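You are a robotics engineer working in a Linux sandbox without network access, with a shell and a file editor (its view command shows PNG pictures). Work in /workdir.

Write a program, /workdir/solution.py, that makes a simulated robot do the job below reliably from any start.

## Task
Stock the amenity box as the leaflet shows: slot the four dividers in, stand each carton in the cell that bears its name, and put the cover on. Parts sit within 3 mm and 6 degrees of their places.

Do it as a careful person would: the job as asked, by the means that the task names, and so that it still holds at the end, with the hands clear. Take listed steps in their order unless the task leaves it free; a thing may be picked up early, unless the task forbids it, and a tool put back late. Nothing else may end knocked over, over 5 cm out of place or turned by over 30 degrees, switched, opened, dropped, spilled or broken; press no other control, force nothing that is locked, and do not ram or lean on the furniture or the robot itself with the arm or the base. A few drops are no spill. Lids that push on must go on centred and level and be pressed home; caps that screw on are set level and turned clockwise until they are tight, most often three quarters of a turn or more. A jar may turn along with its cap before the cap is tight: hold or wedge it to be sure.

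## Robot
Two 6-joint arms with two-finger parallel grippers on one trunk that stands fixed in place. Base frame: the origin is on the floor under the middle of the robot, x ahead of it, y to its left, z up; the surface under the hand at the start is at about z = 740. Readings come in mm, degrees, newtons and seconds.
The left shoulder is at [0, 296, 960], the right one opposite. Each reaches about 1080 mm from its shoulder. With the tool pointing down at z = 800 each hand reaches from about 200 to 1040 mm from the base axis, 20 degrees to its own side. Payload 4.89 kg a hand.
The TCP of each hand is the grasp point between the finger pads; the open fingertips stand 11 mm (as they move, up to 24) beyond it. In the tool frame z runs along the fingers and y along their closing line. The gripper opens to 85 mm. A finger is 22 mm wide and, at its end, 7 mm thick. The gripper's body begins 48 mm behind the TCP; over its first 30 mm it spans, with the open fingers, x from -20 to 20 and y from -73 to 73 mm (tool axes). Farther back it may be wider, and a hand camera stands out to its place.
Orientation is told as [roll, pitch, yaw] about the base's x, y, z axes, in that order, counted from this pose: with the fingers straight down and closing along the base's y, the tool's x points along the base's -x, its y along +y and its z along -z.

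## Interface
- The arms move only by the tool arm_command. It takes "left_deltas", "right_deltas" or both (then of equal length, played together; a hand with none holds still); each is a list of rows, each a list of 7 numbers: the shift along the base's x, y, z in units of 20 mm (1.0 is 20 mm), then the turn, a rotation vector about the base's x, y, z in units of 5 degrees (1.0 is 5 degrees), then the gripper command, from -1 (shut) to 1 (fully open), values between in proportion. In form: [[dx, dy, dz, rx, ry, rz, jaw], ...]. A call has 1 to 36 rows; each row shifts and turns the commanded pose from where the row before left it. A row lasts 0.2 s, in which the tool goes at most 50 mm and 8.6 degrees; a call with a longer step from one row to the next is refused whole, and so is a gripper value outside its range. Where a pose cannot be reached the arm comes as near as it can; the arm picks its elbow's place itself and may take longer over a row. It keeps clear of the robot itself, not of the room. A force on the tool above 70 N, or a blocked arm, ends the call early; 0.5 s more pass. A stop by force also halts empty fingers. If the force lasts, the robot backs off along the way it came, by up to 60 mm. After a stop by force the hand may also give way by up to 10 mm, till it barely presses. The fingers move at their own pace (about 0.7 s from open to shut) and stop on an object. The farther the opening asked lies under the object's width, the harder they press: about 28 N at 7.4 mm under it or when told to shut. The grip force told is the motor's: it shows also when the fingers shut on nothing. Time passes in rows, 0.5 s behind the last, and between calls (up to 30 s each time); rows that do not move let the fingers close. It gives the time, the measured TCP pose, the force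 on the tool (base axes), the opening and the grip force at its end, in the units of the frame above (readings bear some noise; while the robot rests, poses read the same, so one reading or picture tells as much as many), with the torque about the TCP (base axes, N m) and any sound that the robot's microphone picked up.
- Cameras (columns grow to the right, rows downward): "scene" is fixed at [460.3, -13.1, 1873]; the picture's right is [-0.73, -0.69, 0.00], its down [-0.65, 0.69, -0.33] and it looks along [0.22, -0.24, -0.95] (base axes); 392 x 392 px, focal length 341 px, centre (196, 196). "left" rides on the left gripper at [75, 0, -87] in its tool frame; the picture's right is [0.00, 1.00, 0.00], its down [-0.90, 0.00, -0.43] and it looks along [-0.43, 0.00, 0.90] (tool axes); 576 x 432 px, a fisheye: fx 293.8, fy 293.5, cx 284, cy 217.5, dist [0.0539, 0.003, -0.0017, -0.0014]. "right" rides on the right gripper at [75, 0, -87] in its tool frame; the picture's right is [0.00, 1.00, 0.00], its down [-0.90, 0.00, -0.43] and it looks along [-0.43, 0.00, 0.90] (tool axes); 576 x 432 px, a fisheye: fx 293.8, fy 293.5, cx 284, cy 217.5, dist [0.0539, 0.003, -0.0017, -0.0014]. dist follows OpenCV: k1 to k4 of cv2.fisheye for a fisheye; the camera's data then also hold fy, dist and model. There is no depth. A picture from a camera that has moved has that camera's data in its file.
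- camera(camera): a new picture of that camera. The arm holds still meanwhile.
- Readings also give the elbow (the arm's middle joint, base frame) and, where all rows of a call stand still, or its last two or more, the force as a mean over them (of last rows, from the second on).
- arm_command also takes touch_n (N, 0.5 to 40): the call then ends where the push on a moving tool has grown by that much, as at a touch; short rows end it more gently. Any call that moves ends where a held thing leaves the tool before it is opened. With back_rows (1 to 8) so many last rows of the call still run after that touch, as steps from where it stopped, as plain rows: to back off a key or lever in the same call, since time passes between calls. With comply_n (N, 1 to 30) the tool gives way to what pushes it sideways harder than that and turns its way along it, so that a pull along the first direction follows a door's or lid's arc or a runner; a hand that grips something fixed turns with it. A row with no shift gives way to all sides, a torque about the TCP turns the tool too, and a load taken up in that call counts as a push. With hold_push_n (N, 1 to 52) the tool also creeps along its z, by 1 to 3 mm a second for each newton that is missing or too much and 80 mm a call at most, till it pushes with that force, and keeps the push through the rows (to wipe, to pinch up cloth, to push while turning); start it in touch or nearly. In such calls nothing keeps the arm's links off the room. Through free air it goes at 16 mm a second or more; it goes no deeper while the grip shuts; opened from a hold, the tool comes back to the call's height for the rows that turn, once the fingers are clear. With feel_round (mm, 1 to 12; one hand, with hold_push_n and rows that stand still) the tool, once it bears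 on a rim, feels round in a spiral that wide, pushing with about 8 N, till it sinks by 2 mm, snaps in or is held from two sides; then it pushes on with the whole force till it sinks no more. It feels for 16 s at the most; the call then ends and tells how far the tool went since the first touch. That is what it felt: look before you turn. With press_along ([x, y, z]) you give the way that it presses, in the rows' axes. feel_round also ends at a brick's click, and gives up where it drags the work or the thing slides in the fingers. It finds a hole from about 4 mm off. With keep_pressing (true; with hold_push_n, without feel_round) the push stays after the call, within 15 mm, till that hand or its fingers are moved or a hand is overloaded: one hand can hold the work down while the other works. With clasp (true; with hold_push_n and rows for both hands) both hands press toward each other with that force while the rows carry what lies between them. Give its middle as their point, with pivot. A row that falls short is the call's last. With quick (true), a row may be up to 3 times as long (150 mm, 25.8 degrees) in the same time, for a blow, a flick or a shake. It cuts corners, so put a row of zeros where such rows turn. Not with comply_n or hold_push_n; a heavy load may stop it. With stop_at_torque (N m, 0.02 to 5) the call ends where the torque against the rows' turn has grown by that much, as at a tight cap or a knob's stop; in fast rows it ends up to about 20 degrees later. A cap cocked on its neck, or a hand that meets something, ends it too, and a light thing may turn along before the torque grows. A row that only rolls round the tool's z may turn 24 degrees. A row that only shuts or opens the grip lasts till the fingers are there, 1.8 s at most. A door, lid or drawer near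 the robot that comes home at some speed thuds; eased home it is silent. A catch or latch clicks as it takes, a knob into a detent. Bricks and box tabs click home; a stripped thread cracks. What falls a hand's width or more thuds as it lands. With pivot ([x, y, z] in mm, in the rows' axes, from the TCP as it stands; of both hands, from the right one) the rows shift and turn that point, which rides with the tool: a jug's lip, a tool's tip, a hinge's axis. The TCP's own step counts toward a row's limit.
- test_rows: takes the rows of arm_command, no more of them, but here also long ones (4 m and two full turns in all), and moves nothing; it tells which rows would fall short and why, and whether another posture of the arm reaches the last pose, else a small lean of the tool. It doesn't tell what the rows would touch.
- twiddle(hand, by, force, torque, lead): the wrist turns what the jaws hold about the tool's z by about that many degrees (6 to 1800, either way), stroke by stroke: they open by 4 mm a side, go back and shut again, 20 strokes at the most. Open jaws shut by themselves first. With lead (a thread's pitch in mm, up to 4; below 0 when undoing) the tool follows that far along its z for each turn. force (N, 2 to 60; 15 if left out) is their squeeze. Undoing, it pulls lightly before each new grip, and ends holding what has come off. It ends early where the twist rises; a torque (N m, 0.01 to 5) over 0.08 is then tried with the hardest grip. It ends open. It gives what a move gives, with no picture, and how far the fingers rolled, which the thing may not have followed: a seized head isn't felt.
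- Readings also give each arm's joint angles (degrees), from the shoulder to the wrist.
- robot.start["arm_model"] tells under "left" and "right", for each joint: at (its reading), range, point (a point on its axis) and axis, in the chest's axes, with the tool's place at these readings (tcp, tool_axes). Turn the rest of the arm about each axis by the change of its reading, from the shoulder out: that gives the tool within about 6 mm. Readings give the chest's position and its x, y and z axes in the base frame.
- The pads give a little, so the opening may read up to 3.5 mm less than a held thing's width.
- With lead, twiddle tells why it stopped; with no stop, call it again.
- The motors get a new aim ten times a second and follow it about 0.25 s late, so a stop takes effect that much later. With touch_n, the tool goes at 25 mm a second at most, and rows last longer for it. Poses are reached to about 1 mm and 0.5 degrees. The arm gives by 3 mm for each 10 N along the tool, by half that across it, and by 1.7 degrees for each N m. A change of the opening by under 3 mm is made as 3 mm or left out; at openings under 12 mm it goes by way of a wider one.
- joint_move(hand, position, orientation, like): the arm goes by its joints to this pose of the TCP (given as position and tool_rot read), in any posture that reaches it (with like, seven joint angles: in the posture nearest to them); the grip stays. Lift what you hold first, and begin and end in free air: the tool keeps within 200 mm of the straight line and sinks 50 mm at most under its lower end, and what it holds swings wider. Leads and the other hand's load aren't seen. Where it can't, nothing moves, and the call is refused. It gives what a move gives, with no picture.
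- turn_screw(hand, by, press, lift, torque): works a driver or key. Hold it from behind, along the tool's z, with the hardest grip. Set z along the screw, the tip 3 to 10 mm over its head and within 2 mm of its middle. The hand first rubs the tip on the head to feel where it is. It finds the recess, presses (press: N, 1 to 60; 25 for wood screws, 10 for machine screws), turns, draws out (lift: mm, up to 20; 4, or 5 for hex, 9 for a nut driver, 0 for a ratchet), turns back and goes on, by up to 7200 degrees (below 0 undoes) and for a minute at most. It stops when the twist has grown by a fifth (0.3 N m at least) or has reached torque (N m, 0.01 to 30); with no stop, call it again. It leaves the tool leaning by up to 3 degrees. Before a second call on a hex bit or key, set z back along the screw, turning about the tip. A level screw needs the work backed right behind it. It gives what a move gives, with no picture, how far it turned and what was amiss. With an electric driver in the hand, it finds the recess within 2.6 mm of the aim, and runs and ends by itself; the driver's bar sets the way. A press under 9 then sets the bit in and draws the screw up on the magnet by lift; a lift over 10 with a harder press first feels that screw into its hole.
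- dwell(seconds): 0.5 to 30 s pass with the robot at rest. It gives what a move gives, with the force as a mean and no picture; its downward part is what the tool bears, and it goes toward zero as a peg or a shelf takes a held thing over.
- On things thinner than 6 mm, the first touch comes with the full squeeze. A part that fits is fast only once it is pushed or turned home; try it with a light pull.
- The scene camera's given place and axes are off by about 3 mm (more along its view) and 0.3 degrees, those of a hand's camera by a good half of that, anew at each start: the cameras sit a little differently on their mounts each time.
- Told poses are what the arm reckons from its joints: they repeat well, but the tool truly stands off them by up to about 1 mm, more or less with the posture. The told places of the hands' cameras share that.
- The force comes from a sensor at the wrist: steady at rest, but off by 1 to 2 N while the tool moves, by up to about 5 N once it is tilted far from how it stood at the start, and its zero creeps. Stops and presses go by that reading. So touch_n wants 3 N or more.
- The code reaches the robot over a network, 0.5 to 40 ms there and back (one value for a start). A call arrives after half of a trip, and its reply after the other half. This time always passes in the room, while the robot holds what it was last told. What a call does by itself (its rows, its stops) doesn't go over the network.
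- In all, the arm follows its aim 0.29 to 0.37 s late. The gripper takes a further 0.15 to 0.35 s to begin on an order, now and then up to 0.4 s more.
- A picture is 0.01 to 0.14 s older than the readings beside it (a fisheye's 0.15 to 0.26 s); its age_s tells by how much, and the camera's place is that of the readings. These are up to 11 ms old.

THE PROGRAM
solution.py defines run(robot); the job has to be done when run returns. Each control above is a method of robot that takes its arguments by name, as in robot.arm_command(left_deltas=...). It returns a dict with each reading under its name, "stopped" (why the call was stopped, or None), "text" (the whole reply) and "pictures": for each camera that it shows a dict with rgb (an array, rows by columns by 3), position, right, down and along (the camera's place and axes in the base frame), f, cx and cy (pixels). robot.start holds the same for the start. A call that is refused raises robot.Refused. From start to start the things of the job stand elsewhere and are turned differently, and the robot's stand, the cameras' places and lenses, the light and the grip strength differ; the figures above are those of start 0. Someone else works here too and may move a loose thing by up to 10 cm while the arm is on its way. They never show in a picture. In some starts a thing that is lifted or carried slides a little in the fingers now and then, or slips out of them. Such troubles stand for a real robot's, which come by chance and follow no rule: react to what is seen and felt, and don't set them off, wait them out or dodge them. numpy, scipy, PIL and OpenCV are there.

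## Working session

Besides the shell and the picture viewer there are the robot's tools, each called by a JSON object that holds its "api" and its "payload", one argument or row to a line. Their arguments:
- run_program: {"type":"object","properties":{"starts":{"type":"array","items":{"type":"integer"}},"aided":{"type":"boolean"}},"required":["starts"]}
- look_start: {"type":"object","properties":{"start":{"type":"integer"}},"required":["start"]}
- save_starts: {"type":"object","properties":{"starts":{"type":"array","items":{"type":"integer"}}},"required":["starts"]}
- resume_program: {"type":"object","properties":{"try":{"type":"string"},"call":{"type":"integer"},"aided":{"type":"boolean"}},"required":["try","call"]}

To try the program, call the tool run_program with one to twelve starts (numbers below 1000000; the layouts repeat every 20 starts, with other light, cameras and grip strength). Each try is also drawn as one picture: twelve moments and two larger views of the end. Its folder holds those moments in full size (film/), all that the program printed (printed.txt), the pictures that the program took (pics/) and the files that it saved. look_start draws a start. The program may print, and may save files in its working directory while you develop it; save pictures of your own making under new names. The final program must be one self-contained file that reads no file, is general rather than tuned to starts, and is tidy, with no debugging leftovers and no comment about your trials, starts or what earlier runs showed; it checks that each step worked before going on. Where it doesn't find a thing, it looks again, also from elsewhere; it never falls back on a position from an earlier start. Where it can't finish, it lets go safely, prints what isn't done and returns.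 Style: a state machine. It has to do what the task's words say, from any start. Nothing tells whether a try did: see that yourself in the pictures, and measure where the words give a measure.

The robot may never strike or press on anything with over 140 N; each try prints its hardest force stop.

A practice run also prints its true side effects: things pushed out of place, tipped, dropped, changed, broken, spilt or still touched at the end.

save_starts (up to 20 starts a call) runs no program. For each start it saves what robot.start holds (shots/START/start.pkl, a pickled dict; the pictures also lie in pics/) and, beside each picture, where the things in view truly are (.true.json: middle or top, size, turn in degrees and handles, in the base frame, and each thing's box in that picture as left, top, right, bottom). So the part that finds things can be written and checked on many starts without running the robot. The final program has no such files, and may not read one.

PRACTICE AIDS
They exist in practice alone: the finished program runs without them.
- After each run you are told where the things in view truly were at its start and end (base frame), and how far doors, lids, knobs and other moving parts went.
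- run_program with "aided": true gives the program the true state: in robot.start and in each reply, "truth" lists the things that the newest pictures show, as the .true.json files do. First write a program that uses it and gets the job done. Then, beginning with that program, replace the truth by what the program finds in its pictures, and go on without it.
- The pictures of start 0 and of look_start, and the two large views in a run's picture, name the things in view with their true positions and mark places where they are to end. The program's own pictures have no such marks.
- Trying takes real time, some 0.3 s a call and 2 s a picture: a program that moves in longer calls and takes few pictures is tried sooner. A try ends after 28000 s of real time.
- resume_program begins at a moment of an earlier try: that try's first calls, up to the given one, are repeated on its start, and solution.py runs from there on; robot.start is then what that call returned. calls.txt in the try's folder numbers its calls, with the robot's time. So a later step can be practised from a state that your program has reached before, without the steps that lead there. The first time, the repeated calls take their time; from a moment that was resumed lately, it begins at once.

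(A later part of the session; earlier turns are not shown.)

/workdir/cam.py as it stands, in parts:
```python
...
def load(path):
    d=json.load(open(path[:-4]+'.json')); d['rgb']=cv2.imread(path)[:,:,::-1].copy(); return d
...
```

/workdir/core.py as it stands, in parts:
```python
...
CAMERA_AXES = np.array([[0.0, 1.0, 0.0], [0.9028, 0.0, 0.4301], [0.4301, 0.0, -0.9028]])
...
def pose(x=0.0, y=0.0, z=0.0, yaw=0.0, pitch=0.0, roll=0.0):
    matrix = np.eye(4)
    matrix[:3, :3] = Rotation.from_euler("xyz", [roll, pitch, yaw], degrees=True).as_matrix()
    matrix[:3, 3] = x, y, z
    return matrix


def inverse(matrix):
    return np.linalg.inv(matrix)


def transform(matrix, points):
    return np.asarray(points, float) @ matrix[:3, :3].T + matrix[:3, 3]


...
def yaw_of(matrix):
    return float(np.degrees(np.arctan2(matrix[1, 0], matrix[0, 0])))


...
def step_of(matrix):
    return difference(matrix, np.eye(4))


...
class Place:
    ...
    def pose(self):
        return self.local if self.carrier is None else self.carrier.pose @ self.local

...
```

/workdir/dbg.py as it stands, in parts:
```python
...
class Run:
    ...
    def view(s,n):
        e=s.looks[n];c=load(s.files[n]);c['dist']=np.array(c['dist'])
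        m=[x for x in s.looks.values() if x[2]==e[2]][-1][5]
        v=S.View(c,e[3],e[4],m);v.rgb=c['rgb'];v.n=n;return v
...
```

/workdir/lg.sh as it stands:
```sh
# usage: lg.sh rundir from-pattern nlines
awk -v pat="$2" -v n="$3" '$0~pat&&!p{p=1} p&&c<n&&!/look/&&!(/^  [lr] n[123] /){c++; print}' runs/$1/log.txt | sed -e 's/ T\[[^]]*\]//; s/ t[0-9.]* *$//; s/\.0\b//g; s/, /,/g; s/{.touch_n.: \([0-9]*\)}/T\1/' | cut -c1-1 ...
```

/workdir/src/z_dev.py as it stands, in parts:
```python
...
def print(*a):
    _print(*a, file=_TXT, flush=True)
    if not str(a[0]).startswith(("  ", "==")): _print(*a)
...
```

```bash
cd /workdir; sh lg.sh 022_start38 "on_choose sewing" 130
```

```text
== on_choose sewing kit carton -> APPROACH
  plan (0,'right',0,0,0,10,7,0,180)
  r n20  -> 583.8 -537.1 832.8 17.7 0 0 F[-0.3,0.3,-0.1] w36 g0
  truth [([770,-109,755],-88,0),([770,-110,764],-88,0),([733,-111,764],92,0),([587,-536,757],-164,0)]
  fit#681 v[84] 55 yellow sup 0.98 n82 at 584.4 -537.6 739.8 15.7 -0 0 d [0.1,-1.1,-0.2,-0,-0,-1.7] sx 0.30
  plan (0,'right',0,0,0,10,7,0,180)
  r n4  -> 584.6 -537.9 806.5 16.2 0 0 F[-0.5,0.5,-0.4] w36 g0.1
  truth [([770,-109,755],-88,0),([770,-110,764],-88,0),([733,-111,764],92,0),([587,-536,757],-164,0)]
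  fit#684 v[85] 55 yellow sup 0.88 n74 at 584.5 -537.5 739.6 15.9 -0 -0 d [0.1,0.1,-0.4,-0,-0,0.2] sx 0.27
== on_approach sewing kit carton -> GRASP
  r n10 T6 -> 585 -538 788.6 16.2 -0.1 0 F[0.1,0.8,0.2] w36 g0
  r n4  -> 585 -537.9 787.5 16.2 -0.1 0 F[0,0.6,0.3] w21.6 g12.3
  r n7  -> 584.2 -537.6 837.4 16.2 -0.1 0 F[-0.1,0.2,-0.7] w21.6 g12
== on_grasp sewing kit carton -> CARRY
  r n16  -> 737 -228.4 837.7 92.4 -0.1 -0.2 F[0.1,0.2,-0.3] w21.6 g12
  truth [([770,-109,755],-88,0),([770,-110,764],-88,0),([733,-111,764],92,0),([737,-226,807],-87,0)]
  held True at 736.4 -227.6 805.5 92.5 0.5 -0.2 d [3.1,0.2,-0.6,0,0.6,0.3]
  fit#702 v[86] 335 wood sup 0.90 n159 at 771 -109.9 738.8 -88.1 0.1 -0 d [3.2,1,-1.2,-0,0.1,0] sx 0.10
== on_carry sewing kit carton -> INSERT
  r n30 T5 -> 737.7 -235.4 795.2 92.4 -0.5 0.1 F[-0.1,0.4,0.7] w21.6 g12.4 t682.4 STOP
== on_insert sewing kit carton -> RELEASE
  r n4  -> 737.7 -235.4 795.2 92.4 -0.5 0.1 F[0,0.3,0] w28.8 g0.1
  r n10  -> 737.3 -235.2 835.3 92.4 -0.5 0.1 F[0.2,0.2,-0.4] w28.8 g0.1
== on_release sewing kit carton -> CHECK
  truth [([770,-109,755],-88,0),([770,-110,764],-88,0),([733,-111,764],92,0),([737,-232,764],-88,0)]
  fit#705 v[87] 335 wood sup 0.96 n163 at 770.3 -110.2 738.5 -88 0.1 -0.1 d [0.2,-0.7,-1.5,-0.1,0.1,0] sx 0.10
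  fit#706 v[87] 55 yellow sup 0.95 n59 at 737.2 -235.8 747.9 -87.6 0 -0 d [3.7,-0.5,0.4,-0,0,0.4] sx 0.30
  judge sewing kit carton False [3.7,0.5,0,0.4,0] at 737.2 -235.8 764.5 -87.6 0 0
== on_check sewing kit carton -> CHOOSE
== on_choose sewing kit carton -> APPROACH
  plan (0,'right',0,0,0,6,2.5,0,0)
  r n32  -> 738.4 -235.4 841 -87.1 -0.1 0 F[0.1,0.5,-0.5] w26 g0.1
  truth [([770,-109,755],-88,0),([770,-110,764],-88,0),([733,-111,764],92,0),([737,-232,764],-88,0)]
  fit#709 v[88] 55 yellow sup 0.87 n58 at 736.9 -230.5 747.6 -87.8 0 0 d [-5.3,-0,0.1,0,0,-0.2] sx 0.30
  plan (0,'right',0,0,0,6,2.5,0,0)
  r n4  -> 737.4 -229.8 813.6 -87.1 -0.1 0 F[-0.4,-0.4,-0.3] w26 g0
  truth [([770,-109,755],-88,0),([770,-110,764],-88,0),([733,-111,764],92,0),([737,-232,764],-88,0)]
  fit#712 v[89] 55 yellow sup 0.89 n57 at 736.7 -230.3 747.6 -87.8 0 0 d [-0.2,-0.2,0.1,0,0,-0] sx 0.33
== on_approach sewing kit carton -> GRASP
  r n8 T6 -> 737.5 -229.9 799.9 -87.1 -0.1 0 F[0.1,0.3,-0.4] w26 g0
  r n4  -> 737.5 -230 799.9 -87.1 -0.1 0 F[-0.2,0.1,0] w21.6 g12.2
  r n6  -> 737.2 -230.1 841.5 -87.1 -0.1 0 F[-0.1,1.1,-0.3] w21.6 g12.6
== on_grasp sewing kit carton -> CARRY
  r n4  -> 737.8 -231.9 841.4 -87.6 -0.1 0 F[-0.1,0.3,-0.8] w21.6 g12.1
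  truth [([770,-109,755],-88,0),([770,-110,764],-88,0),([733,-111,764],92,0),([738,-234,806],-88,0)]
  held True at 737.4 -233.2 804.8 -87.9 -0.6 0 d [3,-0.1,-1.1,-0,-0.5,-0.2]
  fit#730 v[90] 335 wood sup 0.96 n152 at 770.3 -107.3 738.7 -88 0 -0 d [-2.9,0.1,-1.3,-0,0,0] sx 0.20
== on_carry sewing kit carton -> INSERT
  r n30 T5 -> 737.9 -226.1 799.6 -87.1 0.6 0.1 F[-0.9,0.4,-0.1] w21.6 g12.1 t712.4 STOP
== on_insert sewing kit carton -> RELEASE
  r n4  -> 737.9 -226.2 799.7 -87.1 0.6 0.1 F[-0.5,0.2,-0.1] w28.8 g0
  r n10  -> 738.1 -226 840.1 -87.1 0.6 0.1 F[0.2,0.2,-0.6] w28.8 g0
== on_release sewing kit carton -> CHECK
  truth [([770,-109,755],-88,0),([770,-110,764],-88,0),([733,-111,764],92,0),([738,-228,764],-87,0)]
  fit#733 v[91] 335 wood sup 1.00 n163 at 770.3 -107 738.8 -88 -0 0 d [-0.3,-0,-1.2,0,-0,-0] sx 0.24
  fit#734 v[91] 55 yellow sup 0.94 n60 at 737.5 -226.4 747.7 -87.3 0 -0 d [-2.5,0.1,0.2,-0,0,0.8] sx 0.32
  judge sewing kit carton False [2.5,0.1,0,0.8,0] at 737.5 -226.4 764.5 -87.3 0 0
== on_check sewing kit carton -> CHOOSE
== on_choose sewing kit carton -> APPROACH
  plan (0,'right',0,0,0,6,2.5,0,0)
  r n4  -> 737.8 -226.1 840.7 -86.6 -0.1 0 F[-0.2,1,-0.3] w26 g0.1
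  truth [([770,-109,755],-88,0),([770,-110,764],-88,0),([733,-111,764],92,0),([738,-228,764],-87,0)]
  fit#737 v[92] 55 yellow sup 0.92 n59 at 737.4 -226.2 747.8 -87.2 0 -0 d [-0.1,-0.1,0.3,-0,0,0.1] sx 0.31
  plan (0,'right',0,0,0,6,2.5,0,0)
  r n4  -> 737.5 -226.2 813.9 -86.6 -0.1 -0.1 F[-0.1,0.5,-0.1] w26 g0
  truth [([770,-109,755],-88,0),([770,-110,764],-88,0),([733,-111,764],92,0),([738,-228,764],-87,0)]
  fit#740 v[93] 55 yellow sup 0.95 n59 at 737.2 -226.2 747.5 -87.3 0 0 d [-0.1,-0.2,-0,0,0,-0.1] sx 0.32
== on_approach sewing kit carton -> GRASP
  r n8 T6 -> 737.5 -226.3 799.2 -86.6 -0.1 -0.1 F[-0.1,-0.1,0] w26 g0.1
  r n4  -> 737.4 -226.2 799.2 -86.6 -0.1 0 F[0.4,-0.3,1.3] w21.6 g11.7
  r n6  -> 737.3 -226.3 840.9 -86.6 -0.1 -0.1 F[-0.7,0.1,-0.5] w21.6 g12
== on_grasp sewing kit carton -> CARRY
  r n4  -> 737.1 -228.7 840.9 -87.6 -0.1 -0.1 F[-0.2,0.7,-1.2] w21.6 g11.9
  truth [([770,-109,755],-88,0),([770,-110,764],-88,0),([733,-111,764],92,0),([737,-231,806],-88,1)]
  held True at 736.7 -230 804.9 -88 -0.3 0 d [2.6,0.1,-0.8,0.1,-0.2,-0.4]
  fit#758 v[94] 335 wood sup 0.94 n152 at 770.2 -107.4 739 -88 0 -0 d [0.4,-0.1,-1,-0,0,0] sx 0.27
== on_carry sewing kit carton -> INSERT
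  r n30 T5 -> 737.4 -226.2 799 -87.1 -0.1 -0.1 F[-0.1,0.6,0.4] w21.6 g12.2 t736.7 STOP
== on_insert sewing kit carton -> RELEASE
  r n4  -> 737.4 -226.2 798.9 -87.1 -0.1 -0.1 F[0.3,0.4,0.3] w28.8 g0.1
  r n10  -> 737.4 -226.4 839.3 -87.1 -0.1 -0.1 F[0.3,-0.1,-0.7] w28.8 g0.1
== on_release sewing kit carton -> CHECK
  truth [([770,-109,755],-88,0),([770,-110,764],-88,0),([733,-111,764],92,0),([738,-228,764],-87,0)]
  fit#761 v[95] 335 wood sup 1.00 n162 at 770.4 -107.2 738.9 -88 -0 -0 d [-0.2,0.2,-1.1,-0,-0,-0] sx 0.24
  fit#762 v[95] 55 yellow sup 0.97 n62 at 737.4 -226.3 747.7 -87.2 0 0 d [-2.7,-0,0.2,0,0,0.8] sx 0.30
  judge sewing kit carton False [2.7,0,0,0.8,0] at 737.4 -226.3 764.5 -87.2 0 0
== on_check sewing kit carton -> CHOOSE
== on_choose sewing kit carton -> APPROACH
  plan (0,'right',0,0,0,6,2.5,0,0)
  r n4  -> 737.4 -226.2 840.9 -86.6 0.1 -0.2 F[-0.3,0.6,-0.4] w26 g0.1
  truth [([770,-109,755],-88,0),([770,-110,764],-88,0),([733,-111,764],92,0),([738,-228,764],-87,0)]
  fit#765 v[96] 55 yellow sup 0.98 n61 at 737.5 -226.1 747.8 -87.4 0 0 d [-0.2,0.1,0.3,0,0,-0.1] sx 0.31
  plan (0,'right',0,0,0,6,2.5,0,0)
  r n4  -> 737.6 -226 813.5 -86.6 0.1 -0.2 F[0,-0.3,-0.2] w26 g0.1
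  truth [([770,-109,755],-88,0),([770,-110,764],-88,0),([733,-111,764],92,0),([738,-228,764],-87,0)]
  fit#768 v[97] 55 yellow sup 0.92 n57 at 737.2 -226.1 747.6 -87.6 0 0 d [-0,-0.4,0.1,0,0,-0.2] sx 0.32
== on_approach sewing kit carton -> GRASP
  r n8 T6 -> 737.6 -226.3 798.8 -87.1 0.1 -0.2 F[-0.2,0.3,-0.4] w26 g0.1
  r n4  -> 737.6 -226.2 798.9 -87.1 0.1 -0.2 F[-0.3,0.6,0.2] w21.6 g12
  r n6  -> 737.5 -226.1 840.9 -87.1 0.1 -0.2 F[0.3,0.2,-0.4] w21.6 g11.9
== on_grasp sewing kit carton -> CARRY
  r n4  -> 737 -229.1 841 -87.6 0.1 -0.2 F[0.6,0.4,-0.3] w21.6 g11.8
  truth [([770,-109,755],-88,0),([770,-110,764],-88,0),([733,-111,764],92,0),([737,-231,807],-87,0)]
  held True at 736.4 -230.6 805.1 -87.6 0.6 -0.2 d [3,0,-0.5,0,0.5,0.1]
  fit#786 v[98] 335 wood sup 0.96 n156 at 770.2 -107.3 738.8 -88 -0 -0 d [0.1,-0.2,-1.2,-0,-0,0] sx 0.27
== on_carry sewing kit carton -> INSERT
  r n30 T5 -> 736.8 -225.7 799 -87.6 -0.3 0.1 F[-0.1,0.5,0.2] w21.6 g12 t761.3 STOP
== on_insert sewing kit carton -> RELEASE
  r n4  -> 736.8 -225.7 799 -87.6 -0.3 0.1 F[-0.4,0.5,-0.2] w28.8 g0
  r n10  -> 737.2 -225.5 838.5 -87.6 -0.3 0.1 F[-0.1,0.4,-0.9] w28.8 g0
== on_release sewing kit carton -> CHECK
  truth [([770,-109,755],-88,0),([770,-110,764],-88,0),([733,-111,764],92,0),([737,-228,764],-87,0)]
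  fit#789 v[99] 335 wood sup 1.00 n161 at 770.3 -107.1 738.9 -88 -0 -0 d [-0.1,0.1,-1.1,-0,-0,0] sx 0.24
  fit#790 v[99] 55 yellow sup 0.94 n58 at 736.7 -226.1 747.7 -87.7 0 -0 d [-3,-0.7,0.2,-0,0,0.3] sx 0.31
  judge sewing kit carton False [3,0.7,0,0.3,0] at 736.7 -226.1 764.5 -87.7 0 0
== on_check sewing kit carton -> CHOOSE
== on_choose sewing kit carton -> APPROACH
  plan (0,'right',0,0,0,10,2.5,0,0)
  r n4  -> 736.4 -226.3 840.1 -87.1 0.1 -0.2 F[0.2,0.4,-0.3] w26 g0.1
  truth [([770,-109,755],-88,0),([770,-110,764],-88,0),([733,-111,764],92,0),([737,-228,764],-87,0)]
  fit#793 v[100] 55 yellow sup 0.97 n60 at 736.4 -226 747.8 -87.6 0 0 d [-0,-0.2,0.3,0,0,0.1] sx 0.30
  plan (0,'right',0,0,0,10,2.5,0,0)
  r n4  -> 736.7 -226.2 813.7 -87.1 0.1 -0.2 F[-0.3,0.2,0.2] w26 g0
  truth [([770,-109,755],-88,0),([770,-110,764],-88,0),([733,-111,764],92,0),([737,-228,764],-87,0)]
  fit#796 v[101] 55 yellow sup 0.76 n47 at 736.5 -226 747.6 -87.7 0 -0 d [0,0,0.1,-0,0,-0.1] sx 0.31
  fit#797 v[101] 55 yellow sup 0.41 n12 at 749.6 -225.5 747.3 -86.2 0 0 d [0.1,4.2,-0.2,0,0,1.4] sx 0.52
  fit#798 v[101] 55 yellow sup 0.11 n5 at 727.5 -226.5 747.5 -87.8 0 0 d [0.1,-0,-0,0,0,-0.2] sx 0.39
  fit#799 v[101] 55 yellow sup 0.77 n48 at 736.5 -226.2 747.5 -87.7 -0 -0 d [-8.9,0,-0,-0,-0,-0.1] sx 0.32
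  fit#800 v[101] 55 yellow sup 0.48 n24 at 736.1 -216.8 747.6 -87.8 -0 0 d [-0.2,0.1,0.1,0,-0,-0.2] sx 0.29
== on_approach sewing kit carton -> GRASP
```

```bash
cd /workdir; cat dbg.py; cat t19.py
```

```text
import numpy as np, cv2, json, core as S
from cam import load
def mkview(f,w=85.2,grey=None):
    c=load(f)
    if 'dist' in c: c['dist']=np.array(c['dist'])
    v=S.View(c,w,grey); v.rgb=c['rgb']; return v
def draw(view,shape,P,others=(),sc=2,im=None,reach=2):
    if im is None: im=cv2.resize(view.rgb[:,:,::-1],None,fx=sc,fy=sc,interpolation=cv2.INTER_CUBIC)
    pts,px,n,col=S.edges_in_view(view,shape,P,others)
    if len(pts)<1: return im
    miss,w=S.match_edges(view,px,n,col,reach)
    for p,m,ww in zip(px,miss,w):
        c=(0,255,0) if abs(m)<1 and ww>0.2 else ((0,0,255) if ww>0.2 else (255,0,255))
        q=(p+0.5)*sc-0.5
        cv2.circle(im,(int(round(q[0]*16)),int(round(q[1]*16))),12,c,-1,cv2.LINE_AA,4)
    return im
def show(P): 
    from scipy.spatial.transform import Rotation as R
    return np.round(np.r_[P[:3,3],R.from_matrix(P[:3,:3]).as_euler('xyz',degrees=True)],2).tolist()
import pickle,glob,os
class Run:
    def __init__(s,d):
        d=sorted(glob.glob('runs/'+d+'*'))[-1] if not os.path.isdir(d) else d
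        s.d=d;s.log=pickle.load(open(d+'/log.pkl','rb'))
        s.files=[f for f in sorted(glob.glob(d+'/pics/*.png'),key=lambda f:int(os.path.basename(f).split('_')[0])) if not os.path.basename(f).startswith('000')]
        s.looks={e[1]:e for e in s.log if e[0]=='look'}
        s.truth={e[1]:e[2] for e in s.log if e[0]=='truth'}
    def view(s,n):
        e=s.looks[n];c=load(s.files[n]);c['dist']=np.array(c['dist'])
        m=[x for x in s.looks.values() if x[2]==e[2]][-1][5]
        v=S.View(c,e[3],e[4],m);v.rgb=c['rgb'];v.n=n;return v
    def fit(s,k):
        _,vs,size,col,guess,lee,oth,reaches,P,sup=s.log[k]
        size=tuple(float(x) for x in size)
        sh=(S.box_shape() if size[0]==335 else S.cover_shape() if size[0]==137 else S.stand_shape() if size[0]==90 else S.divider_shape(size) if size[1]==5 else S.carton_shape(size,col.split()[0]))
        O=[]
        for b,p,*c in oth:
            o=S.Shape((0,0,0),c[0] if c else ('x' if abs(np.ptp(b[0][:,2])-34)<.1 else 'wood'));o.blocks=list(b);O.append((o,p))
        return [s.view(n) for n in vs],sh,guess,lee,O,reaches,P
    def drawfit(s,k,sc=1.5,refit=False):
        V,sh,g,lee,O,re,P=s.fit(k)
        if refit: P=S.fit_edges(V,sh,g,lee,O,re).pose
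        im=draw(V[0],sh,P,O,sc);cv2.putText(im,f'{s.d[5:]} fit{k} v{V[0].n}',(5,15),0,.5,(0,255,255),1);return im
def sheet(ims,cols,out='v/m.png'):
    ims=list(ims)
    while len(ims)%cols: ims.append(np.zeros_like(ims[0]))
    cv2.imwrite(out,np.vstack([np.hstack(ims[i:i+cols]) for i in range(0,len(ims),cols)]))
from fall import *
C={(c[0][9:],c[1]):c for c in cases([sys.argv[1]])}
ims=[]
for a in sys.argv[2:]:
    s,n,k=a.split(':');R,Z,part,V,t=build(*C['start'+s,int(n)])
    v=V[int(k)];c=v.project(t['centre']);x0,y0=int(np.clip(c[0]-150,0,276)),int(np.clip(c[1]-100,0,232))
    im=cv2.resize(v.rgb[y0:y0+200,x0:x0+300,::-1],None,fx=1.7,fy=1.7,interpolation=cv2.INTER_CUBIC);cv2.putText(im,a,(5,15),0,.5,(0,255,255),1);ims.append(im)
sheet(ims,3)
```

```bash
cd /workdir; cat > t22.py <<'E'
from dbg import *
import sys,re
for d in sorted(sum([glob.glob('runs/'+a+'*') for a in sys.argv[1:]],[])):
    R=Run(d); last={}; out={'left':[],'right':[]}
    for l in open(d+'/log.txt'):
        m=re.match(r'  ([lr]) n(\d+) .*-> (\S+) (\S+) (\S+) (\S+) (\S+) (\S+) F',l)
        if m: last[m[1]]=S.pose(*map(float,m.groups()[2:]))
        m=re.match(r'  look (\d+)',l)
        if m:
            n=int(m[1]);e=R.looks[n]
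            if len(out[e[2]])>5: continue
            v=R.view(n); out[e[2]].append(S.step_of(S.inverse(last[e[2][0]])@v.hand))
    print(d[5:],*[(s[0],np.round(np.median(o,0),1).tolist(),np.round([x for x in R.looks.values() if x[2]==s][-1][5],1).tolist()) for s,o in out.items()])
E
python3 t22.py 022
```

```text
022_start16 ('l', [-0.2, -0.3, 0.0, 0.0, 0.1, -0.1], [1.7, 1.5, -2.0]) ('r', [0.0, 0.2, 0.1, 0.1, 0.1, -0.1], [-1.3, -0.9, 0.2])
022_start22 ('l', [-0.4, -0.2, 0.2, 0.1, 0.0, 0.0], [0.3, -0.4, -1.7]) ('r', [-0.2, 0.4, 0.5, -0.0, 0.0, 0.1], [2.0, -0.5, -2.2])
022_start23 ('l', [-0.5, -0.3, 0.4, -0.1, -0.0, -0.0], [2.0, -0.4, 0.7]) ('r', [0.4, -0.4, 0.4, -0.1, -0.0, -0.0], [0.5, -0.6, -3.3])
022_start29 ('l', [-0.1, -0.3, 0.1, -0.1, -0.0, 0.1], [-2.2, 0.2, 0.4]) ('r', [0.2, 0.3, 0.2, -0.0, 0.0, 0.0], [0.2, 1.8, 1.3])
022_start30 ('l', [-0.0, 0.1, 0.1, -0.1, 0.0, -0.1], [-1.0, 3.3, 0.2]) ('r', [-0.5, -0.1, 0.2, -0.0, 0.1, -0.0], [0.2, -1.6, -0.5])
022_start31 ('l', [0.1, 0.0, -0.0, 0.0, -0.0, -0.0], [0.0, 0.3, -0.5]) ('r', [-0.1, 0.3, 0.2, 0.0, 0.0, -0.0], [1.3, -0.5, -1.5])
022_start32 ('l', [-0.3, -0.1, -0.0, 0.0, 0.0, -0.0], [-0.4, 0.4, -1.7]) ('r', [-0.2, 0.3, 0.2, -0.0, 0.0, -0.0], [-0.8, -0.5, 1.8])
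022_start33 ('l', [0.0, -0.3, 0.0, -0.0, 0.1, 0.1], [2.0, -0.7, -2.5]) ('r', [0.0, 0.3, 0.2, 0.0, 0.1, 0.0], [1.8, -0.0, -0.6])
022_start34 ('l', [-0.2, -0.3, -0.1, -0.0, -0.0, -0.1], [-0.5, -0.9, 3.8]) ('r', [0.0, -0.0, 0.2, -0.0, 0.0, -0.1], [-2.2, 2.0, -0.4])
022_start35 ('l', [-1.1, -0.2, -0.5, 0.0, 0.0, -0.0], [2.2, 1.1, 0.9]) ('r', [0.2, 0.1, 0.3, 0.0, 0.0, -0.1], [-1.5, -0.2, -1.6])
022_start37 ('l', [0.2, -0.4, 0.1, 0.0, -0.0, -0.0], [-0.1, -0.5, -3.0]) ('r', [-0.1, 0.5, 0.4, 0.0, -0.1, -0.0], [0.6, 2.6, -0.4])
022_start38 ('l', [-0.1, 0.2, 0.2, -0.0, -0.1, -0.1], [-0.5, -0.5, 2.6]) ('r', [-1.9, -0.6, -0.4, -0.0, -0.1, -0.1], [1.4, 0.8, 1.5])
```

```bash
cd /workdir; cat > t23.py <<'E'
from dbg import *
for d in sorted(glob.glob('shots/*'),key=lambda s:int(s.split('/')[1])):
    s=pickle.load(open(d+'/start.pkl','rb'));o=[]
    for side in('left','right'):
        P=S.pose(*s[side+'_position'],*s[side+'_tool_rot'][::-1]);p=s['pictures'][side]
        A=np.array([p['right'],p['down'],p['along']])
        Rm=S.Rotation.from_matrix(P[:3,:3].T@A.T@S.CAMERA_AXES).as_rotvec(degrees=True)
        o.append((np.round(S.transform(S.inverse(P),p['position'])-S.CAMERA_PLACE,1).tolist(),np.round(Rm,2).tolist()))
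    print(d,o)
print({k:v for k,v in p.items() if k!='rgb'})
E
python3 t23.py; head -c 1500 runs/022_start38/calls.txt
```

```text
shots/0 [([0.3, 0.1, -0.3], [0.03, 0.01, -0.01]), ([-0.2, 0.2, 0.3], [-0.01, -0.0, -0.04])]
shots/1 [([0.2, -0.1, -0.3], [0.04, -0.01, 0.02]), ([-0.3, 0.4, 0.1], [0.03, -0.06, 0.05])]
shots/2 [([0.3, 0.2, -0.1], [-0.11, -0.07, 0.02]), ([-0.3, 0.0, 0.2], [-0.1, -0.06, 0.06])]
shots/3 [([0.1, -0.1, 0.2], [-0.05, 0.03, -0.01]), ([-0.4, 0.5, 0.4], [-0.06, 0.03, 0.0])]
shots/4 [([-0.1, -0.3, 0.0], [-0.04, 0.02, -0.09]), ([0.2, 0.4, 0.2], [-0.0, -0.03, -0.03])]
shots/5 [([0.3, -0.1, 0.3], [0.02, -0.03, 0.02]), ([-0.1, 0.5, 0.2], [0.01, -0.01, 0.0])]
shots/6 [([0.0, 0.5, 0.2], [-0.03, -0.02, 0.04]), ([-0.6, -0.4, 0.3], [0.01, 0.03, 0.02])]
shots/7 [([-0.4, -0.4, 0.1], [-0.01, 0.03, -0.07]), ([0.2, 0.0, 0.4], [-0.03, 0.01, -0.03])]
shots/8 [([0.1, -0.4, -0.2], [0.06, -0.0, 0.04]), ([-0.3, 0.5, 0.2], [0.05, -0.03, 0.04])]
shots/9 [([-0.4, 0.7, -0.0], [-0.02, -0.11, -0.02]), ([-0.1, -0.5, 0.4], [-0.0, -0.05, 0.02])]
shots/10 [([-0.1, -0.7, 0.2], [-0.02, 0.01, 0.03]), ([-0.1, 0.3, 0.3], [0.02, 0.01, -0.04])]
shots/11 [([-0.3, -0.3, -0.0], [0.07, -0.03, -0.08]), ([0.5, -0.1, 0.2], [0.03, -0.04, -0.07])]
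shots/12 [([0.2, 0.0, 0.2], [0.05, -0.1, -0.04]), ([-0.1, 0.6, 0.2], [0.07, -0.11, -0.02])]
shots/13 [([-0.4, -0.4, -0.2], [0.01, 0.03, -0.01]), ([0.4, 0.0, 0.4], [0.05, -0.0, -0.02])]
shots/14 [([0.2, 0.1, -0.2], [0.06, 0.02, 0.08]), ([-0.6, 0.0, 0.3], [0.04, -0.01, 0.01])]
shots/15 [([-0.5, 0.1, 0.0], [-0.01, -0.15, 0.06]), ([0.5, 0.1, 0.5], [-0.04, -0.06, 0.03])]
shots/16 [([-0.1, -0.3, 0.2], [0.05, 0.14, -0.07]), ([0.4, 0.2, 0.2], [0.03, 0.09, -0.04])]
shots/17 [([-0.2, -0.2, -0.2], [-0.0, 0.05, -0.07]), ([0.3, 0.1, 0.3], [-0.02, 0.03, -0.02])]
shots/18 [([0.2, -0.3, -0.2], [0.01, -0.07, -0.04]), ([0.0, 0.6, 0.3], [0.05, -0.09, -0.05])]
shots/19 [([0.3, 0.7, 0.1], [0.05, 0.03, 0.09]), ([-0.7, -0.1, 0.3], [0.1, 0.02, 0.1])]
shots/20 [([-0.2, 0.0, 0.1], [0.05, 0.03, -0.05]), ([0.0, -0.1, 0.4], [-0.01, -0.01, 0.02])]
shots/22 [([-0.3, -0.5, 0.1], [0.06, 0.08, 0.03]), ([0.5, 0.3, 0.2], [0.02, 0.07, 0.09])]
shots/32 [([-0.4, 0.0, -0.2], [-0.01, 0.01, 0.0]), ([0.2, 0.1, -0.1], [0.04, 0.06, -0.03])]
shots/40 [([0.1, 0.0, 0.4], [0.02, 0.01, 0.04]), ([-0.3, 0.5, 0.4], [0.0, 0.03, 0.08])]
shots/1012 [([-0.2, 0.1, 0.2], [0.04, -0.01, -0.01]), ([0.1, -0.2, 0.1], [0.11, 0.0, 0.02])]
{'position': array([ 512.8, -280.7, 1152.6]), 'right': array([1.4e-03, 1.0e+00, 3.0e-04]), 'down': array([ 0.9035, -0.0013,  0.4285]), 'along': array([ 4.285e-01, -4.000e-04, -9.035e-01]), 'f': 293.8, 'cx': 284.0, 'cy': 217.5, 'fy': 293.5, 'dist': array([ 0.0539,  0.003 , -0.0017, -0.0014]), 'model': 'fisheye', 'age_s': 0.171}
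1 1.7 s arm_command
2 4.6 s arm_command
3 4.6 s camera
4 7.5 s arm_command
5 7.5 s camera
6 11.0 s arm_command
7 13.4 s arm_command
8 13.5 s camera
9 16.6 s arm_command
10 16.6 s camera
11 33.7 s arm_command
12 37.8 s arm_command
13 37.8 s camera
14 39.4 s arm_command
15 39.4 s camera
16 40.3 s arm_command
17 42.8 s arm_command
18 44.8 s arm_command
19 46.9 s arm_command
20 51.0 s arm_command
21 51.0 s camera
22 52.2 s arm_command
23 55.9 s arm_command
24 56.9 s arm_command
25 59.8 s arm_command
26 60.9 s arm_command
27 64.3 s arm_command
28 66.4 s arm_command
29 69.0 s arm_command
30 69.1 s camera
31 72.9 s arm_command
32 73.0 s camera
33 74.5 s arm_command
34 74.5 s camera
35 75.5 s arm_command
36 78.1 s arm_command
37 80.2 s arm_command
38 82.2 s arm_command
39 86.3 s arm_command
40 86.3 s camera
41 87.5 s arm_command
42 91.4 s arm_command
43 92.4 s arm_command
44 95.3 s arm_command
45 96.4 s arm_command
46 99.8 s arm_command
47 102.1 s arm_command
48 104.7 s arm_command
49 104.8 s camera
50 108.6 s arm_command
51 108.7 s camera
52 110.2 s arm_command
53 110.2 s camera
54 111.1 s arm_command
55 113.8 s arm_command
56 115.8 s arm_command
57 117.9 s arm_command
58 120.8 s arm_command
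59 120.8 s camera
60 122.1 s arm_command
61 123.2 s arm_command
62 124.2 s arm_command
63 125.3 s arm_command
64 129.1 s arm_command
65 130.2 s arm_command
66 134.2 s arm_command
67 135.3 s arm_command
68 138.8 s arm_command
69 141.0 s arm_command
70 143.7 s arm_command
71 143.7 s camera
72 146.
```

```bash
cd /workdir; cat > t22.py <<'E'
from dbg import *
import sys,re
for d in sorted(sum([glob.glob('runs/'+a+'*') for a in sys.argv[1:]],[])):
    R=Run(d); last={}; out={'left':[],'right':[]}
    for l in open(d+'/log.txt'):
        m=re.match(r'  ([lr]) n(\d+) .*-> (\S+) (\S+) (\S+) (\S+) (\S+) (\S+) F',l)
        if m: last[m[1]]=S.pose(*map(float,m.groups()[2:]))
        m=re.match(r'  look (\d+)',l)
        if m:
            n=int(m[1]);e=R.looks[n]
            c=json.load(open(R.files[n].replace('.png','.json')))
            P=last[e[2][0]]
            out[e[2]].append(np.r_[n,S.transform(S.inverse(P),c['position'])-S.CAMERA_PLACE,S.yaw_of(P)])
    for s,o in out.items():
        print(d[5:],s,np.round(np.median(o,0)[1:4],1),np.round(np.std(o,0)[1:4],1))
        if len(sys.argv)==2 and '_' in sys.argv[1]: print(np.round(o[:40:2],1))
E
python3 t22.py 022_start38;python3 t22.py 022
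```

```text
022_start38 left [-0.1  0.5  0.1] [0.2 0.2 0.1]
[[  0.   -0.    0.5   0.1  -0.1]
 [  4.   -0.2   0.4   0.2 -18.2]
 [  6.   -0.5   0.1   0.1 -88.9]
 [  8.    0.2   0.7  -0.  -18.7]
 [ 10.   -0.5  -0.   -0.1 -89.1]
 [ 12.   -0.2   0.4   0.3 -18.6]
 [ 14.   -0.2   0.7   0.2   0.8]
 [ 16.    0.1   0.6   0.1 -18.5]
 [ 18.    0.2   0.6   0.1   1.2]]
022_start38 right [-1.9 -0.4 -0.6] [0.3 0.4 0.2]
[[  2.   -2.4  -0.5  -0.7  -0.1]
 [ 20.   -2.   -0.5  -0.4 -55.7]
 [ 22.   -1.8  -0.4  -0.5 -87.8]
 [ 24.   -1.9  -0.4  -0.6 -88.3]
 [ 26.   -1.9  -0.8  -0.5 -88.3]
 [ 28.   -1.9  -0.5  -0.7 -88.3]
 [ 30.   -1.6  -0.4  -0.7 -88.3]
 [ 32.   -2.4   0.1  -0.7  61.3]
 [ 34.   -2.5   0.5  -0.5  91.8]
 [ 36.   -1.7  -0.5  -0.7 -87.8]
 [ 38.   -1.8  -0.2  -0.5 -87.8]
 [ 40.   -1.7  -0.3  -0.9 -87.2]
 [ 42.   -1.6  -0.7  -0.8 -88.2]
 [ 44.   -2.6   0.1  -0.8  73. ]
 [ 46.   -2.5   0.6  -0.5  91.7]
 [ 48.   -1.9  -0.5  -0.5 -87.6]
 [ 50.   -1.9  -0.2  -0.7 -88.1]
 [ 52.   -1.9  -0.3  -0.8 -86.1]
 [ 54.   -1.7  -0.6  -0.2 -87.7]
 [ 56.   -2.5  -0.1  -0.4  60.6]]
022_start16 left [-0.1 -0.2  0. ] [0.3 0.2 0.1]
022_start16 right [-0.1  0.3  0.2] [0.2 0.3 0.1]
022_start22 left [-0.4 -0.4  0.2] [0.4 0.2 0.1]
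022_start22 right [-0.1  0.3  0.4] [0.3 0.5 0.2]
022_start23 left [-0.5 -0.2  0.1] [0.2 0.3 0.2]
022_start23 right [ 0.2 -0.2  0.4] [0.4 0.4 0.2]
022_start29 left [ 0.1 -0.4 -0. ] [0.2 0.2 0.2]
022_start29 right [-0.1  0.3  0.3] [0.3 0.2 0.1]
022_start30 left [0.1 0.4 0.1] [0.2 0.1 0.2]
022_start30 right [-0.3 -0.1  0.3] [0.3 0.4 0.2]
022_start31 left [ 0.2 -0.   0. ] [0.1 0.2 0.2]
022_start31 right [0.  0.1 0.2] [0.3 0.3 0.2]
022_start32 left [-0.3 -0.2  0. ] [0.2 0.2 0.1]
022_start32 right [0.1 0.2 0.2] [0.3 0.3 0.1]
022_start33 left [ 0.1 -0.2  0.1] [0.2 0.2 0.1]
022_start33 right [-0.1  0.2  0.2] [0.3 0.2 0.2]
022_start34 left [-0.3 -0.3  0. ] [0.3 0.2 0.2]
022_start34 right [0.  0.3 0.2] [0.2 0.2 0.1]
022_start35 left [-1.1 -0.3 -0.5] [0.3 0.2 0.2]
022_start35 right [-0.1  0.2  0.3] [0.3 0.3 0.2]
022_start37 left [ 0.1 -0.4  0.1] [0.3 0.2 0.2]
022_start37 right [-0.2  0.2  0.4] [0.4 0.2 0.1]
022_start38 left [-0.1  0.5  0.1] [0.2 0.2 0.1]
022_start38 right [-1.9 -0.4 -0.6] [0.3 0.4 0.2]
```

{"api": "save_starts", "payload": {
  "starts": [35,38,41,42,43,44,45,46,47,48]
}}

```text
shots/35: start.pkl, pics/000_scene.true.json, pics/000_right.true.json, pics/000_left.true.json
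shots/38: start.pkl, pics/000_scene.true.json, pics/000_right.true.json, pics/000_left.true.json
shots/41: start.pkl, pics/000_scene.true.json, pics/000_right.true.json, pics/000_left.true.json
shots/42: start.pkl, pics/000_scene.true.json, pics/000_right.true.json, pics/000_left.true.json
shots/43: start.pkl, pics/000_scene.true.json, pics/000_right.true.json, pics/000_left.true.json
shots/44: start.pkl, pics/000_scene.true.json, pics/000_right.true.json, pics/000_left.true.json
shots/45: start.pkl, pics/000_scene.true.json, pics/000_right.true.json, pics/000_left.true.json
shots/46: start.pkl, pics/000_scene.true.json, pics/000_right.true.json, pics/000_left.true.json
shots/47: start.pkl, pics/000_scene.true.json, pics/000_right.true.json, pics/000_left.true.json
shots/48: start.pkl, pics/000_scene.true.json, pics/000_right.true.json, pics/000_left.true.json
```

```bash
cd /workdir; python3 t23.py | tail -12 | cut -c1-150; grep -n "hand\b" src_v1/c_*.py | head -20; python3 - <<'E'
import pickle
s=pickle.load(open('/workdir/shots/38/start.pkl','rb'))
print(s.keys()); print(s['text'][:1500])
E
```

```text
shots/38 [([0.1, 0.5, 0.4], [-0.03, -0.0, -0.13]), ([-2.3, -0.6, -0.7], [-0.01, -0.02, -0.09])]
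shots/40 [([0.1, 0.0, 0.4], [0.02, 0.01, 0.04]), ([-0.3, 0.5, 0.4], [0.0, 0.03, 0.08])]
shots/41 [([-0.2, -0.2, 0.1], [-0.08, -0.08, -0.01]), ([0.0, 0.0, -0.1], [-0.05, -0.06, -0.02])]
shots/42 [([-0.5, -0.2, -0.2], [0.02, -0.01, -0.07]), ([0.1, 0.4, 0.4], [0.03, 0.05, -0.08])]
shots/43 [([0.1, 0.2, 0.2], [0.1, 0.01, -0.03]), ([-0.6, -0.2, 0.3], [0.07, -0.03, -0.03])]
shots/44 [([0.5, 0.2, -0.1], [-0.03, 0.03, 0.01]), ([-0.4, 0.1, 0.0], [-0.06, -0.01, 0.02])]
shots/45 [([0.2, -0.3, 0.1], [0.01, -0.03, 0.1]), ([-0.0, 0.6, 0.4], [0.03, -0.0, 0.09])]
shots/46 [([-0.2, -0.0, 0.0], [-0.02, -0.07, -0.03]), ([-0.1, -0.3, 0.1], [0.04, -0.12, -0.03])]
shots/47 [([-0.3, 0.3, 0.2], [0.06, 0.02, -0.03]), ([-0.2, -0.2, 0.2], [0.0, 0.04, 0.01])]
shots/48 [([0.7, -0.2, 0.2], [0.04, -0.04, 0.0]), ([-0.2, 0.4, 0.3], [0.07, -0.05, 0.03])]
shots/1012 [([-0.2, 0.1, 0.2], [0.04, -0.01, -0.01]), ([0.1, -0.2, 0.1], [0.11, 0.0, 0.02])]
{'position': array([ 512.8, -280.7, 1152.6]), 'right': array([1.4e-03, 1.0e+00, 3.0e-04]), 'down': array([ 0.9035, -0.0013,  0.4285]), 'along': array(
27:    """A hand camera's picture, with its lens and its colours set against the grey table."""
34:        self.hand = np.eye(4)
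35:        self.hand[:3, :3] = Rotation.from_matrix(self.axes.T @ CAMERA_AXES).as_matrix()
36:        self.hand[:3, 3] = picture["position"] - self.hand[:3, :3] @ CAMERA_PLACE
37:        self.eye = transform(self.hand, CAMERA_PLACE + mount)
61:            outline = self.project(transform(self.hand, piece))
dict_keys(['stopped', 'text', 't', 'left_position', 'left_tool_rot', 'left_wrist_force', 'left_ft_torque', 'left_width', 'left_gripper_force', 'left_joint angles', 'left_elbow', 'right_position', 'right_tool_rot', 'right_wrist_force', 'right_ft_torque', 'right_width', 'right_gripper_force', 'right_joint angles', 'right_elbow', 'chest position', 'chest axes', 'pictures', 'arm_model'])
t: 0.0
left_position: [626.1, 141.4, 1030.5]
left_tool_rot: [0.0, -0.1, -0.1]
left_wrist_force: [0.0, 0.0, 0.0]
left_ft_torque: [0.0, 0.0, 0.0]
left_width: 85.2
left_gripper_force: 0.0
left_joint angles: [13.9, 18.5, 0.0, 84.8, 103.4, 90.0, 13.8]
left_elbow: [188.9, 380.9, 1363.0]
right_position: [485.3, -380.0, 1070.6]
right_tool_rot: [-0.3, -0.1, -0.1]
right_wrist_force: [0.0, 0.0, 0.0]
right_ft_torque: [0.0, 0.0, 0.0]
right_width: 85.2
right_gripper_force: 0.0
right_joint angles: [-12.8, -11.0, 0.0, 110.5, 99.7, 90.2, -12.7]
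right_elbow: [-18.1, -394.9, 1377.1]
chest position: [-0.0, -0.1, 960.0]
chest axes: [[1.0, -0.0002, 0.0], [0.0002, 1.0, 0.0], [0.0, 0.0, 1.0]]
```

```bash
cd /workdir; cat > t22.py <<'E'
from dbg import *
import sys,re
for d in sorted(sum([glob.glob('runs/'+a+'*') for a in sys.argv[1:]],[])):
    R=Run(d); last={}; out={'left':[],'right':[]}
    for l in open(d+'/log.txt'):
        m=re.match(r'  ([lr]) n(\d+) .*-> (\S+) (\S+) (\S+) (\S+) (\S+) (\S+) F',l)
        if m: last[m[1]]=S.pose(*map(float,m.groups()[2:]))
        m=re.match(r'  look (\d+)',l)
        if m:
            n=int(m[1]);e=R.looks[n]
            c=json.load(open(R.files[n].replace('.png','.json')))
            P=last[e[2][0]]
            A=np.array([c['right'],c['down'],c['along']])
            rot=S.Rotation.from_matrix(A.T@S.CAMERA_AXES@P[:3,:3].T).as_rotvec(degrees=True)
            out[e[2]].append((P,c['position']-S.transform(P,S.CAMERA_PLACE),rot))
    for s,o in out.items():
        M=np.vstack([np.c_[P[:3,:3],np.eye(3)] for P,_,_ in o]);y=np.concatenate([v for _,v,_ in o])
        x=np.linalg.solve(M.T@M+0.05*np.eye(6),M.T@y);r=np.array([v for *_,v in o])
        print(d[5:],s,np.round(x,1),np.round((y-M@x).reshape(-1,3).std(0),2),np.round(r.mean(0),2),np.round(r.std(0),2))
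E
python3 t22.py 022
```

```text
022_start16 left [-0.1  0.  -0.1 -0.1 -0.4  0.1] [0.19 0.15 0.15] [ 0.07  0.1  -0.06] [0.03 0.03 0.03]
022_start16 right [-0.1  0.   0.3  0.3  0.2 -0.1] [0.14 0.18 0.13] [ 0.07  0.1  -0.06] [0.03 0.03 0.03]
022_start22 left [-0.1  0.1 -0.4 -0.2 -0.5  0.6] [0.15 0.16 0.13] [0.06 0.06 0.04] [0.02 0.02 0.03]
022_start22 right [-0.1 -0.  -0.1  0.5  0.2  0.5] [0.18 0.15 0.17] [0.04 0.06 0.05] [0.03 0.03 0.03]
022_start23 left [-0.  -0.2 -0.1 -0.5  0.1  0.2] [0.16 0.14 0.16] [-0.1  -0.04 -0.02] [0.03 0.03 0.04]
022_start23 right [-0.1  0.1  0.4  0.4 -0.3 -0. ] [0.2  0.14 0.17] [-0.09 -0.04 -0.02] [0.03 0.03 0.03]
022_start29 left [-0.1 -0.1  0.1  0.1 -0.3 -0.1] [0.15 0.15 0.16] [-0.07  0.03  0.04] [0.03 0.03 0.03]
022_start29 right [ 0.   0.1  0.3  0.1  0.4 -0. ] [0.14 0.13 0.13] [-0.08  0.03  0.03] [0.03 0.03 0.03]
022_start30 left [-0.   0.1 -0.5  0.2  0.3  0.6] [0.14 0.12 0.15] [-0.09  0.04 -0.07] [0.03 0.03 0.03]
022_start30 right [-0.1  0.  -0.4 -0.4 -0.1  0.6] [0.18 0.18 0.15] [-0.08  0.05 -0.08] [0.03 0.03 0.03]
022_start31 left [ 0.1  0.   0.1  0.2 -0.1 -0.1] [0.15 0.15 0.19] [ 0.03 -0.   -0.02] [0.03 0.02 0.03]
022_start31 right [-0.  -0.  -0.1 -0.2  0.3  0.3] [0.17 0.15 0.18] [ 0.04 -0.   -0.02] [0.03 0.03 0.03]
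022_start32 left [-0.  -0.  -0.3 -0.2 -0.2  0.3] [0.17 0.15 0.13] [ 0.02  0.05 -0.02] [0.02 0.03 0.03]
022_start32 right [-0.1  0.  -0.2  0.3  0.2  0.4] [0.17 0.16 0.15] [ 0.01  0.05 -0.02] [0.03 0.03 0.03]
022_start33 left [-0.  -0.  -0.1  0.1 -0.3  0.1] [0.09 0.23 0.14] [-0.06  0.05  0.04] [0.03 0.03 0.03]
022_start33 right [-0.1  0.   0.1  0.   0.4  0.2] [0.14 0.14 0.15] [-0.09  0.06  0.04] [0.03 0.03 0.03]
022_start34 left [-0.1  0.1 -0.2 -0.2 -0.4  0.2] [0.15 0.21 0.2 ] [-0.    0.02 -0.09] [0.03 0.03 0.03]
022_start34 right [-0.1  0.  -0.2  0.3  0.1  0.4] [0.15 0.19 0.15] [-0.    0.03 -0.09] [0.04 0.02 0.03]
022_start35 left [-1.2  0.1 -0.5  0.2 -0.4  0. ] [0.15 0.17 0.2 ] [ 0.02  0.04 -0.04] [0.03 0.02 0.03]
022_start35 right [-0.1 -0.   0.4  0.1  0.4 -0.1] [0.15 0.15 0.16] [ 0.02  0.06 -0.04] [0.03 0.03 0.03]
022_start37 left [-0.1  0.  -0.1  0.3 -0.3  0.1] [0.13 0.16 0.15] [ 0.05 -0.03 -0.06] [0.03 0.03 0.03]
022_start37 right [-0.1 -0.   0.4 -0.1  0.4 -0.1] [0.15 0.14 0.14] [ 0.05 -0.03 -0.05] [0.03 0.03 0.03]
022_start38 left [-0.   0.1 -0.2  0.   0.4  0.3] [0.2  0.1  0.13] [-0.06 -0.05 -0.11] [0.03 0.03 0.02]
022_start38 right [-2.1 -0.  -0.8 -0.4 -0.3  0.2] [0.16 0.15 0.17] [-0.06 -0.02 -0.1 ] [0.03 0.03 0.03]
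```

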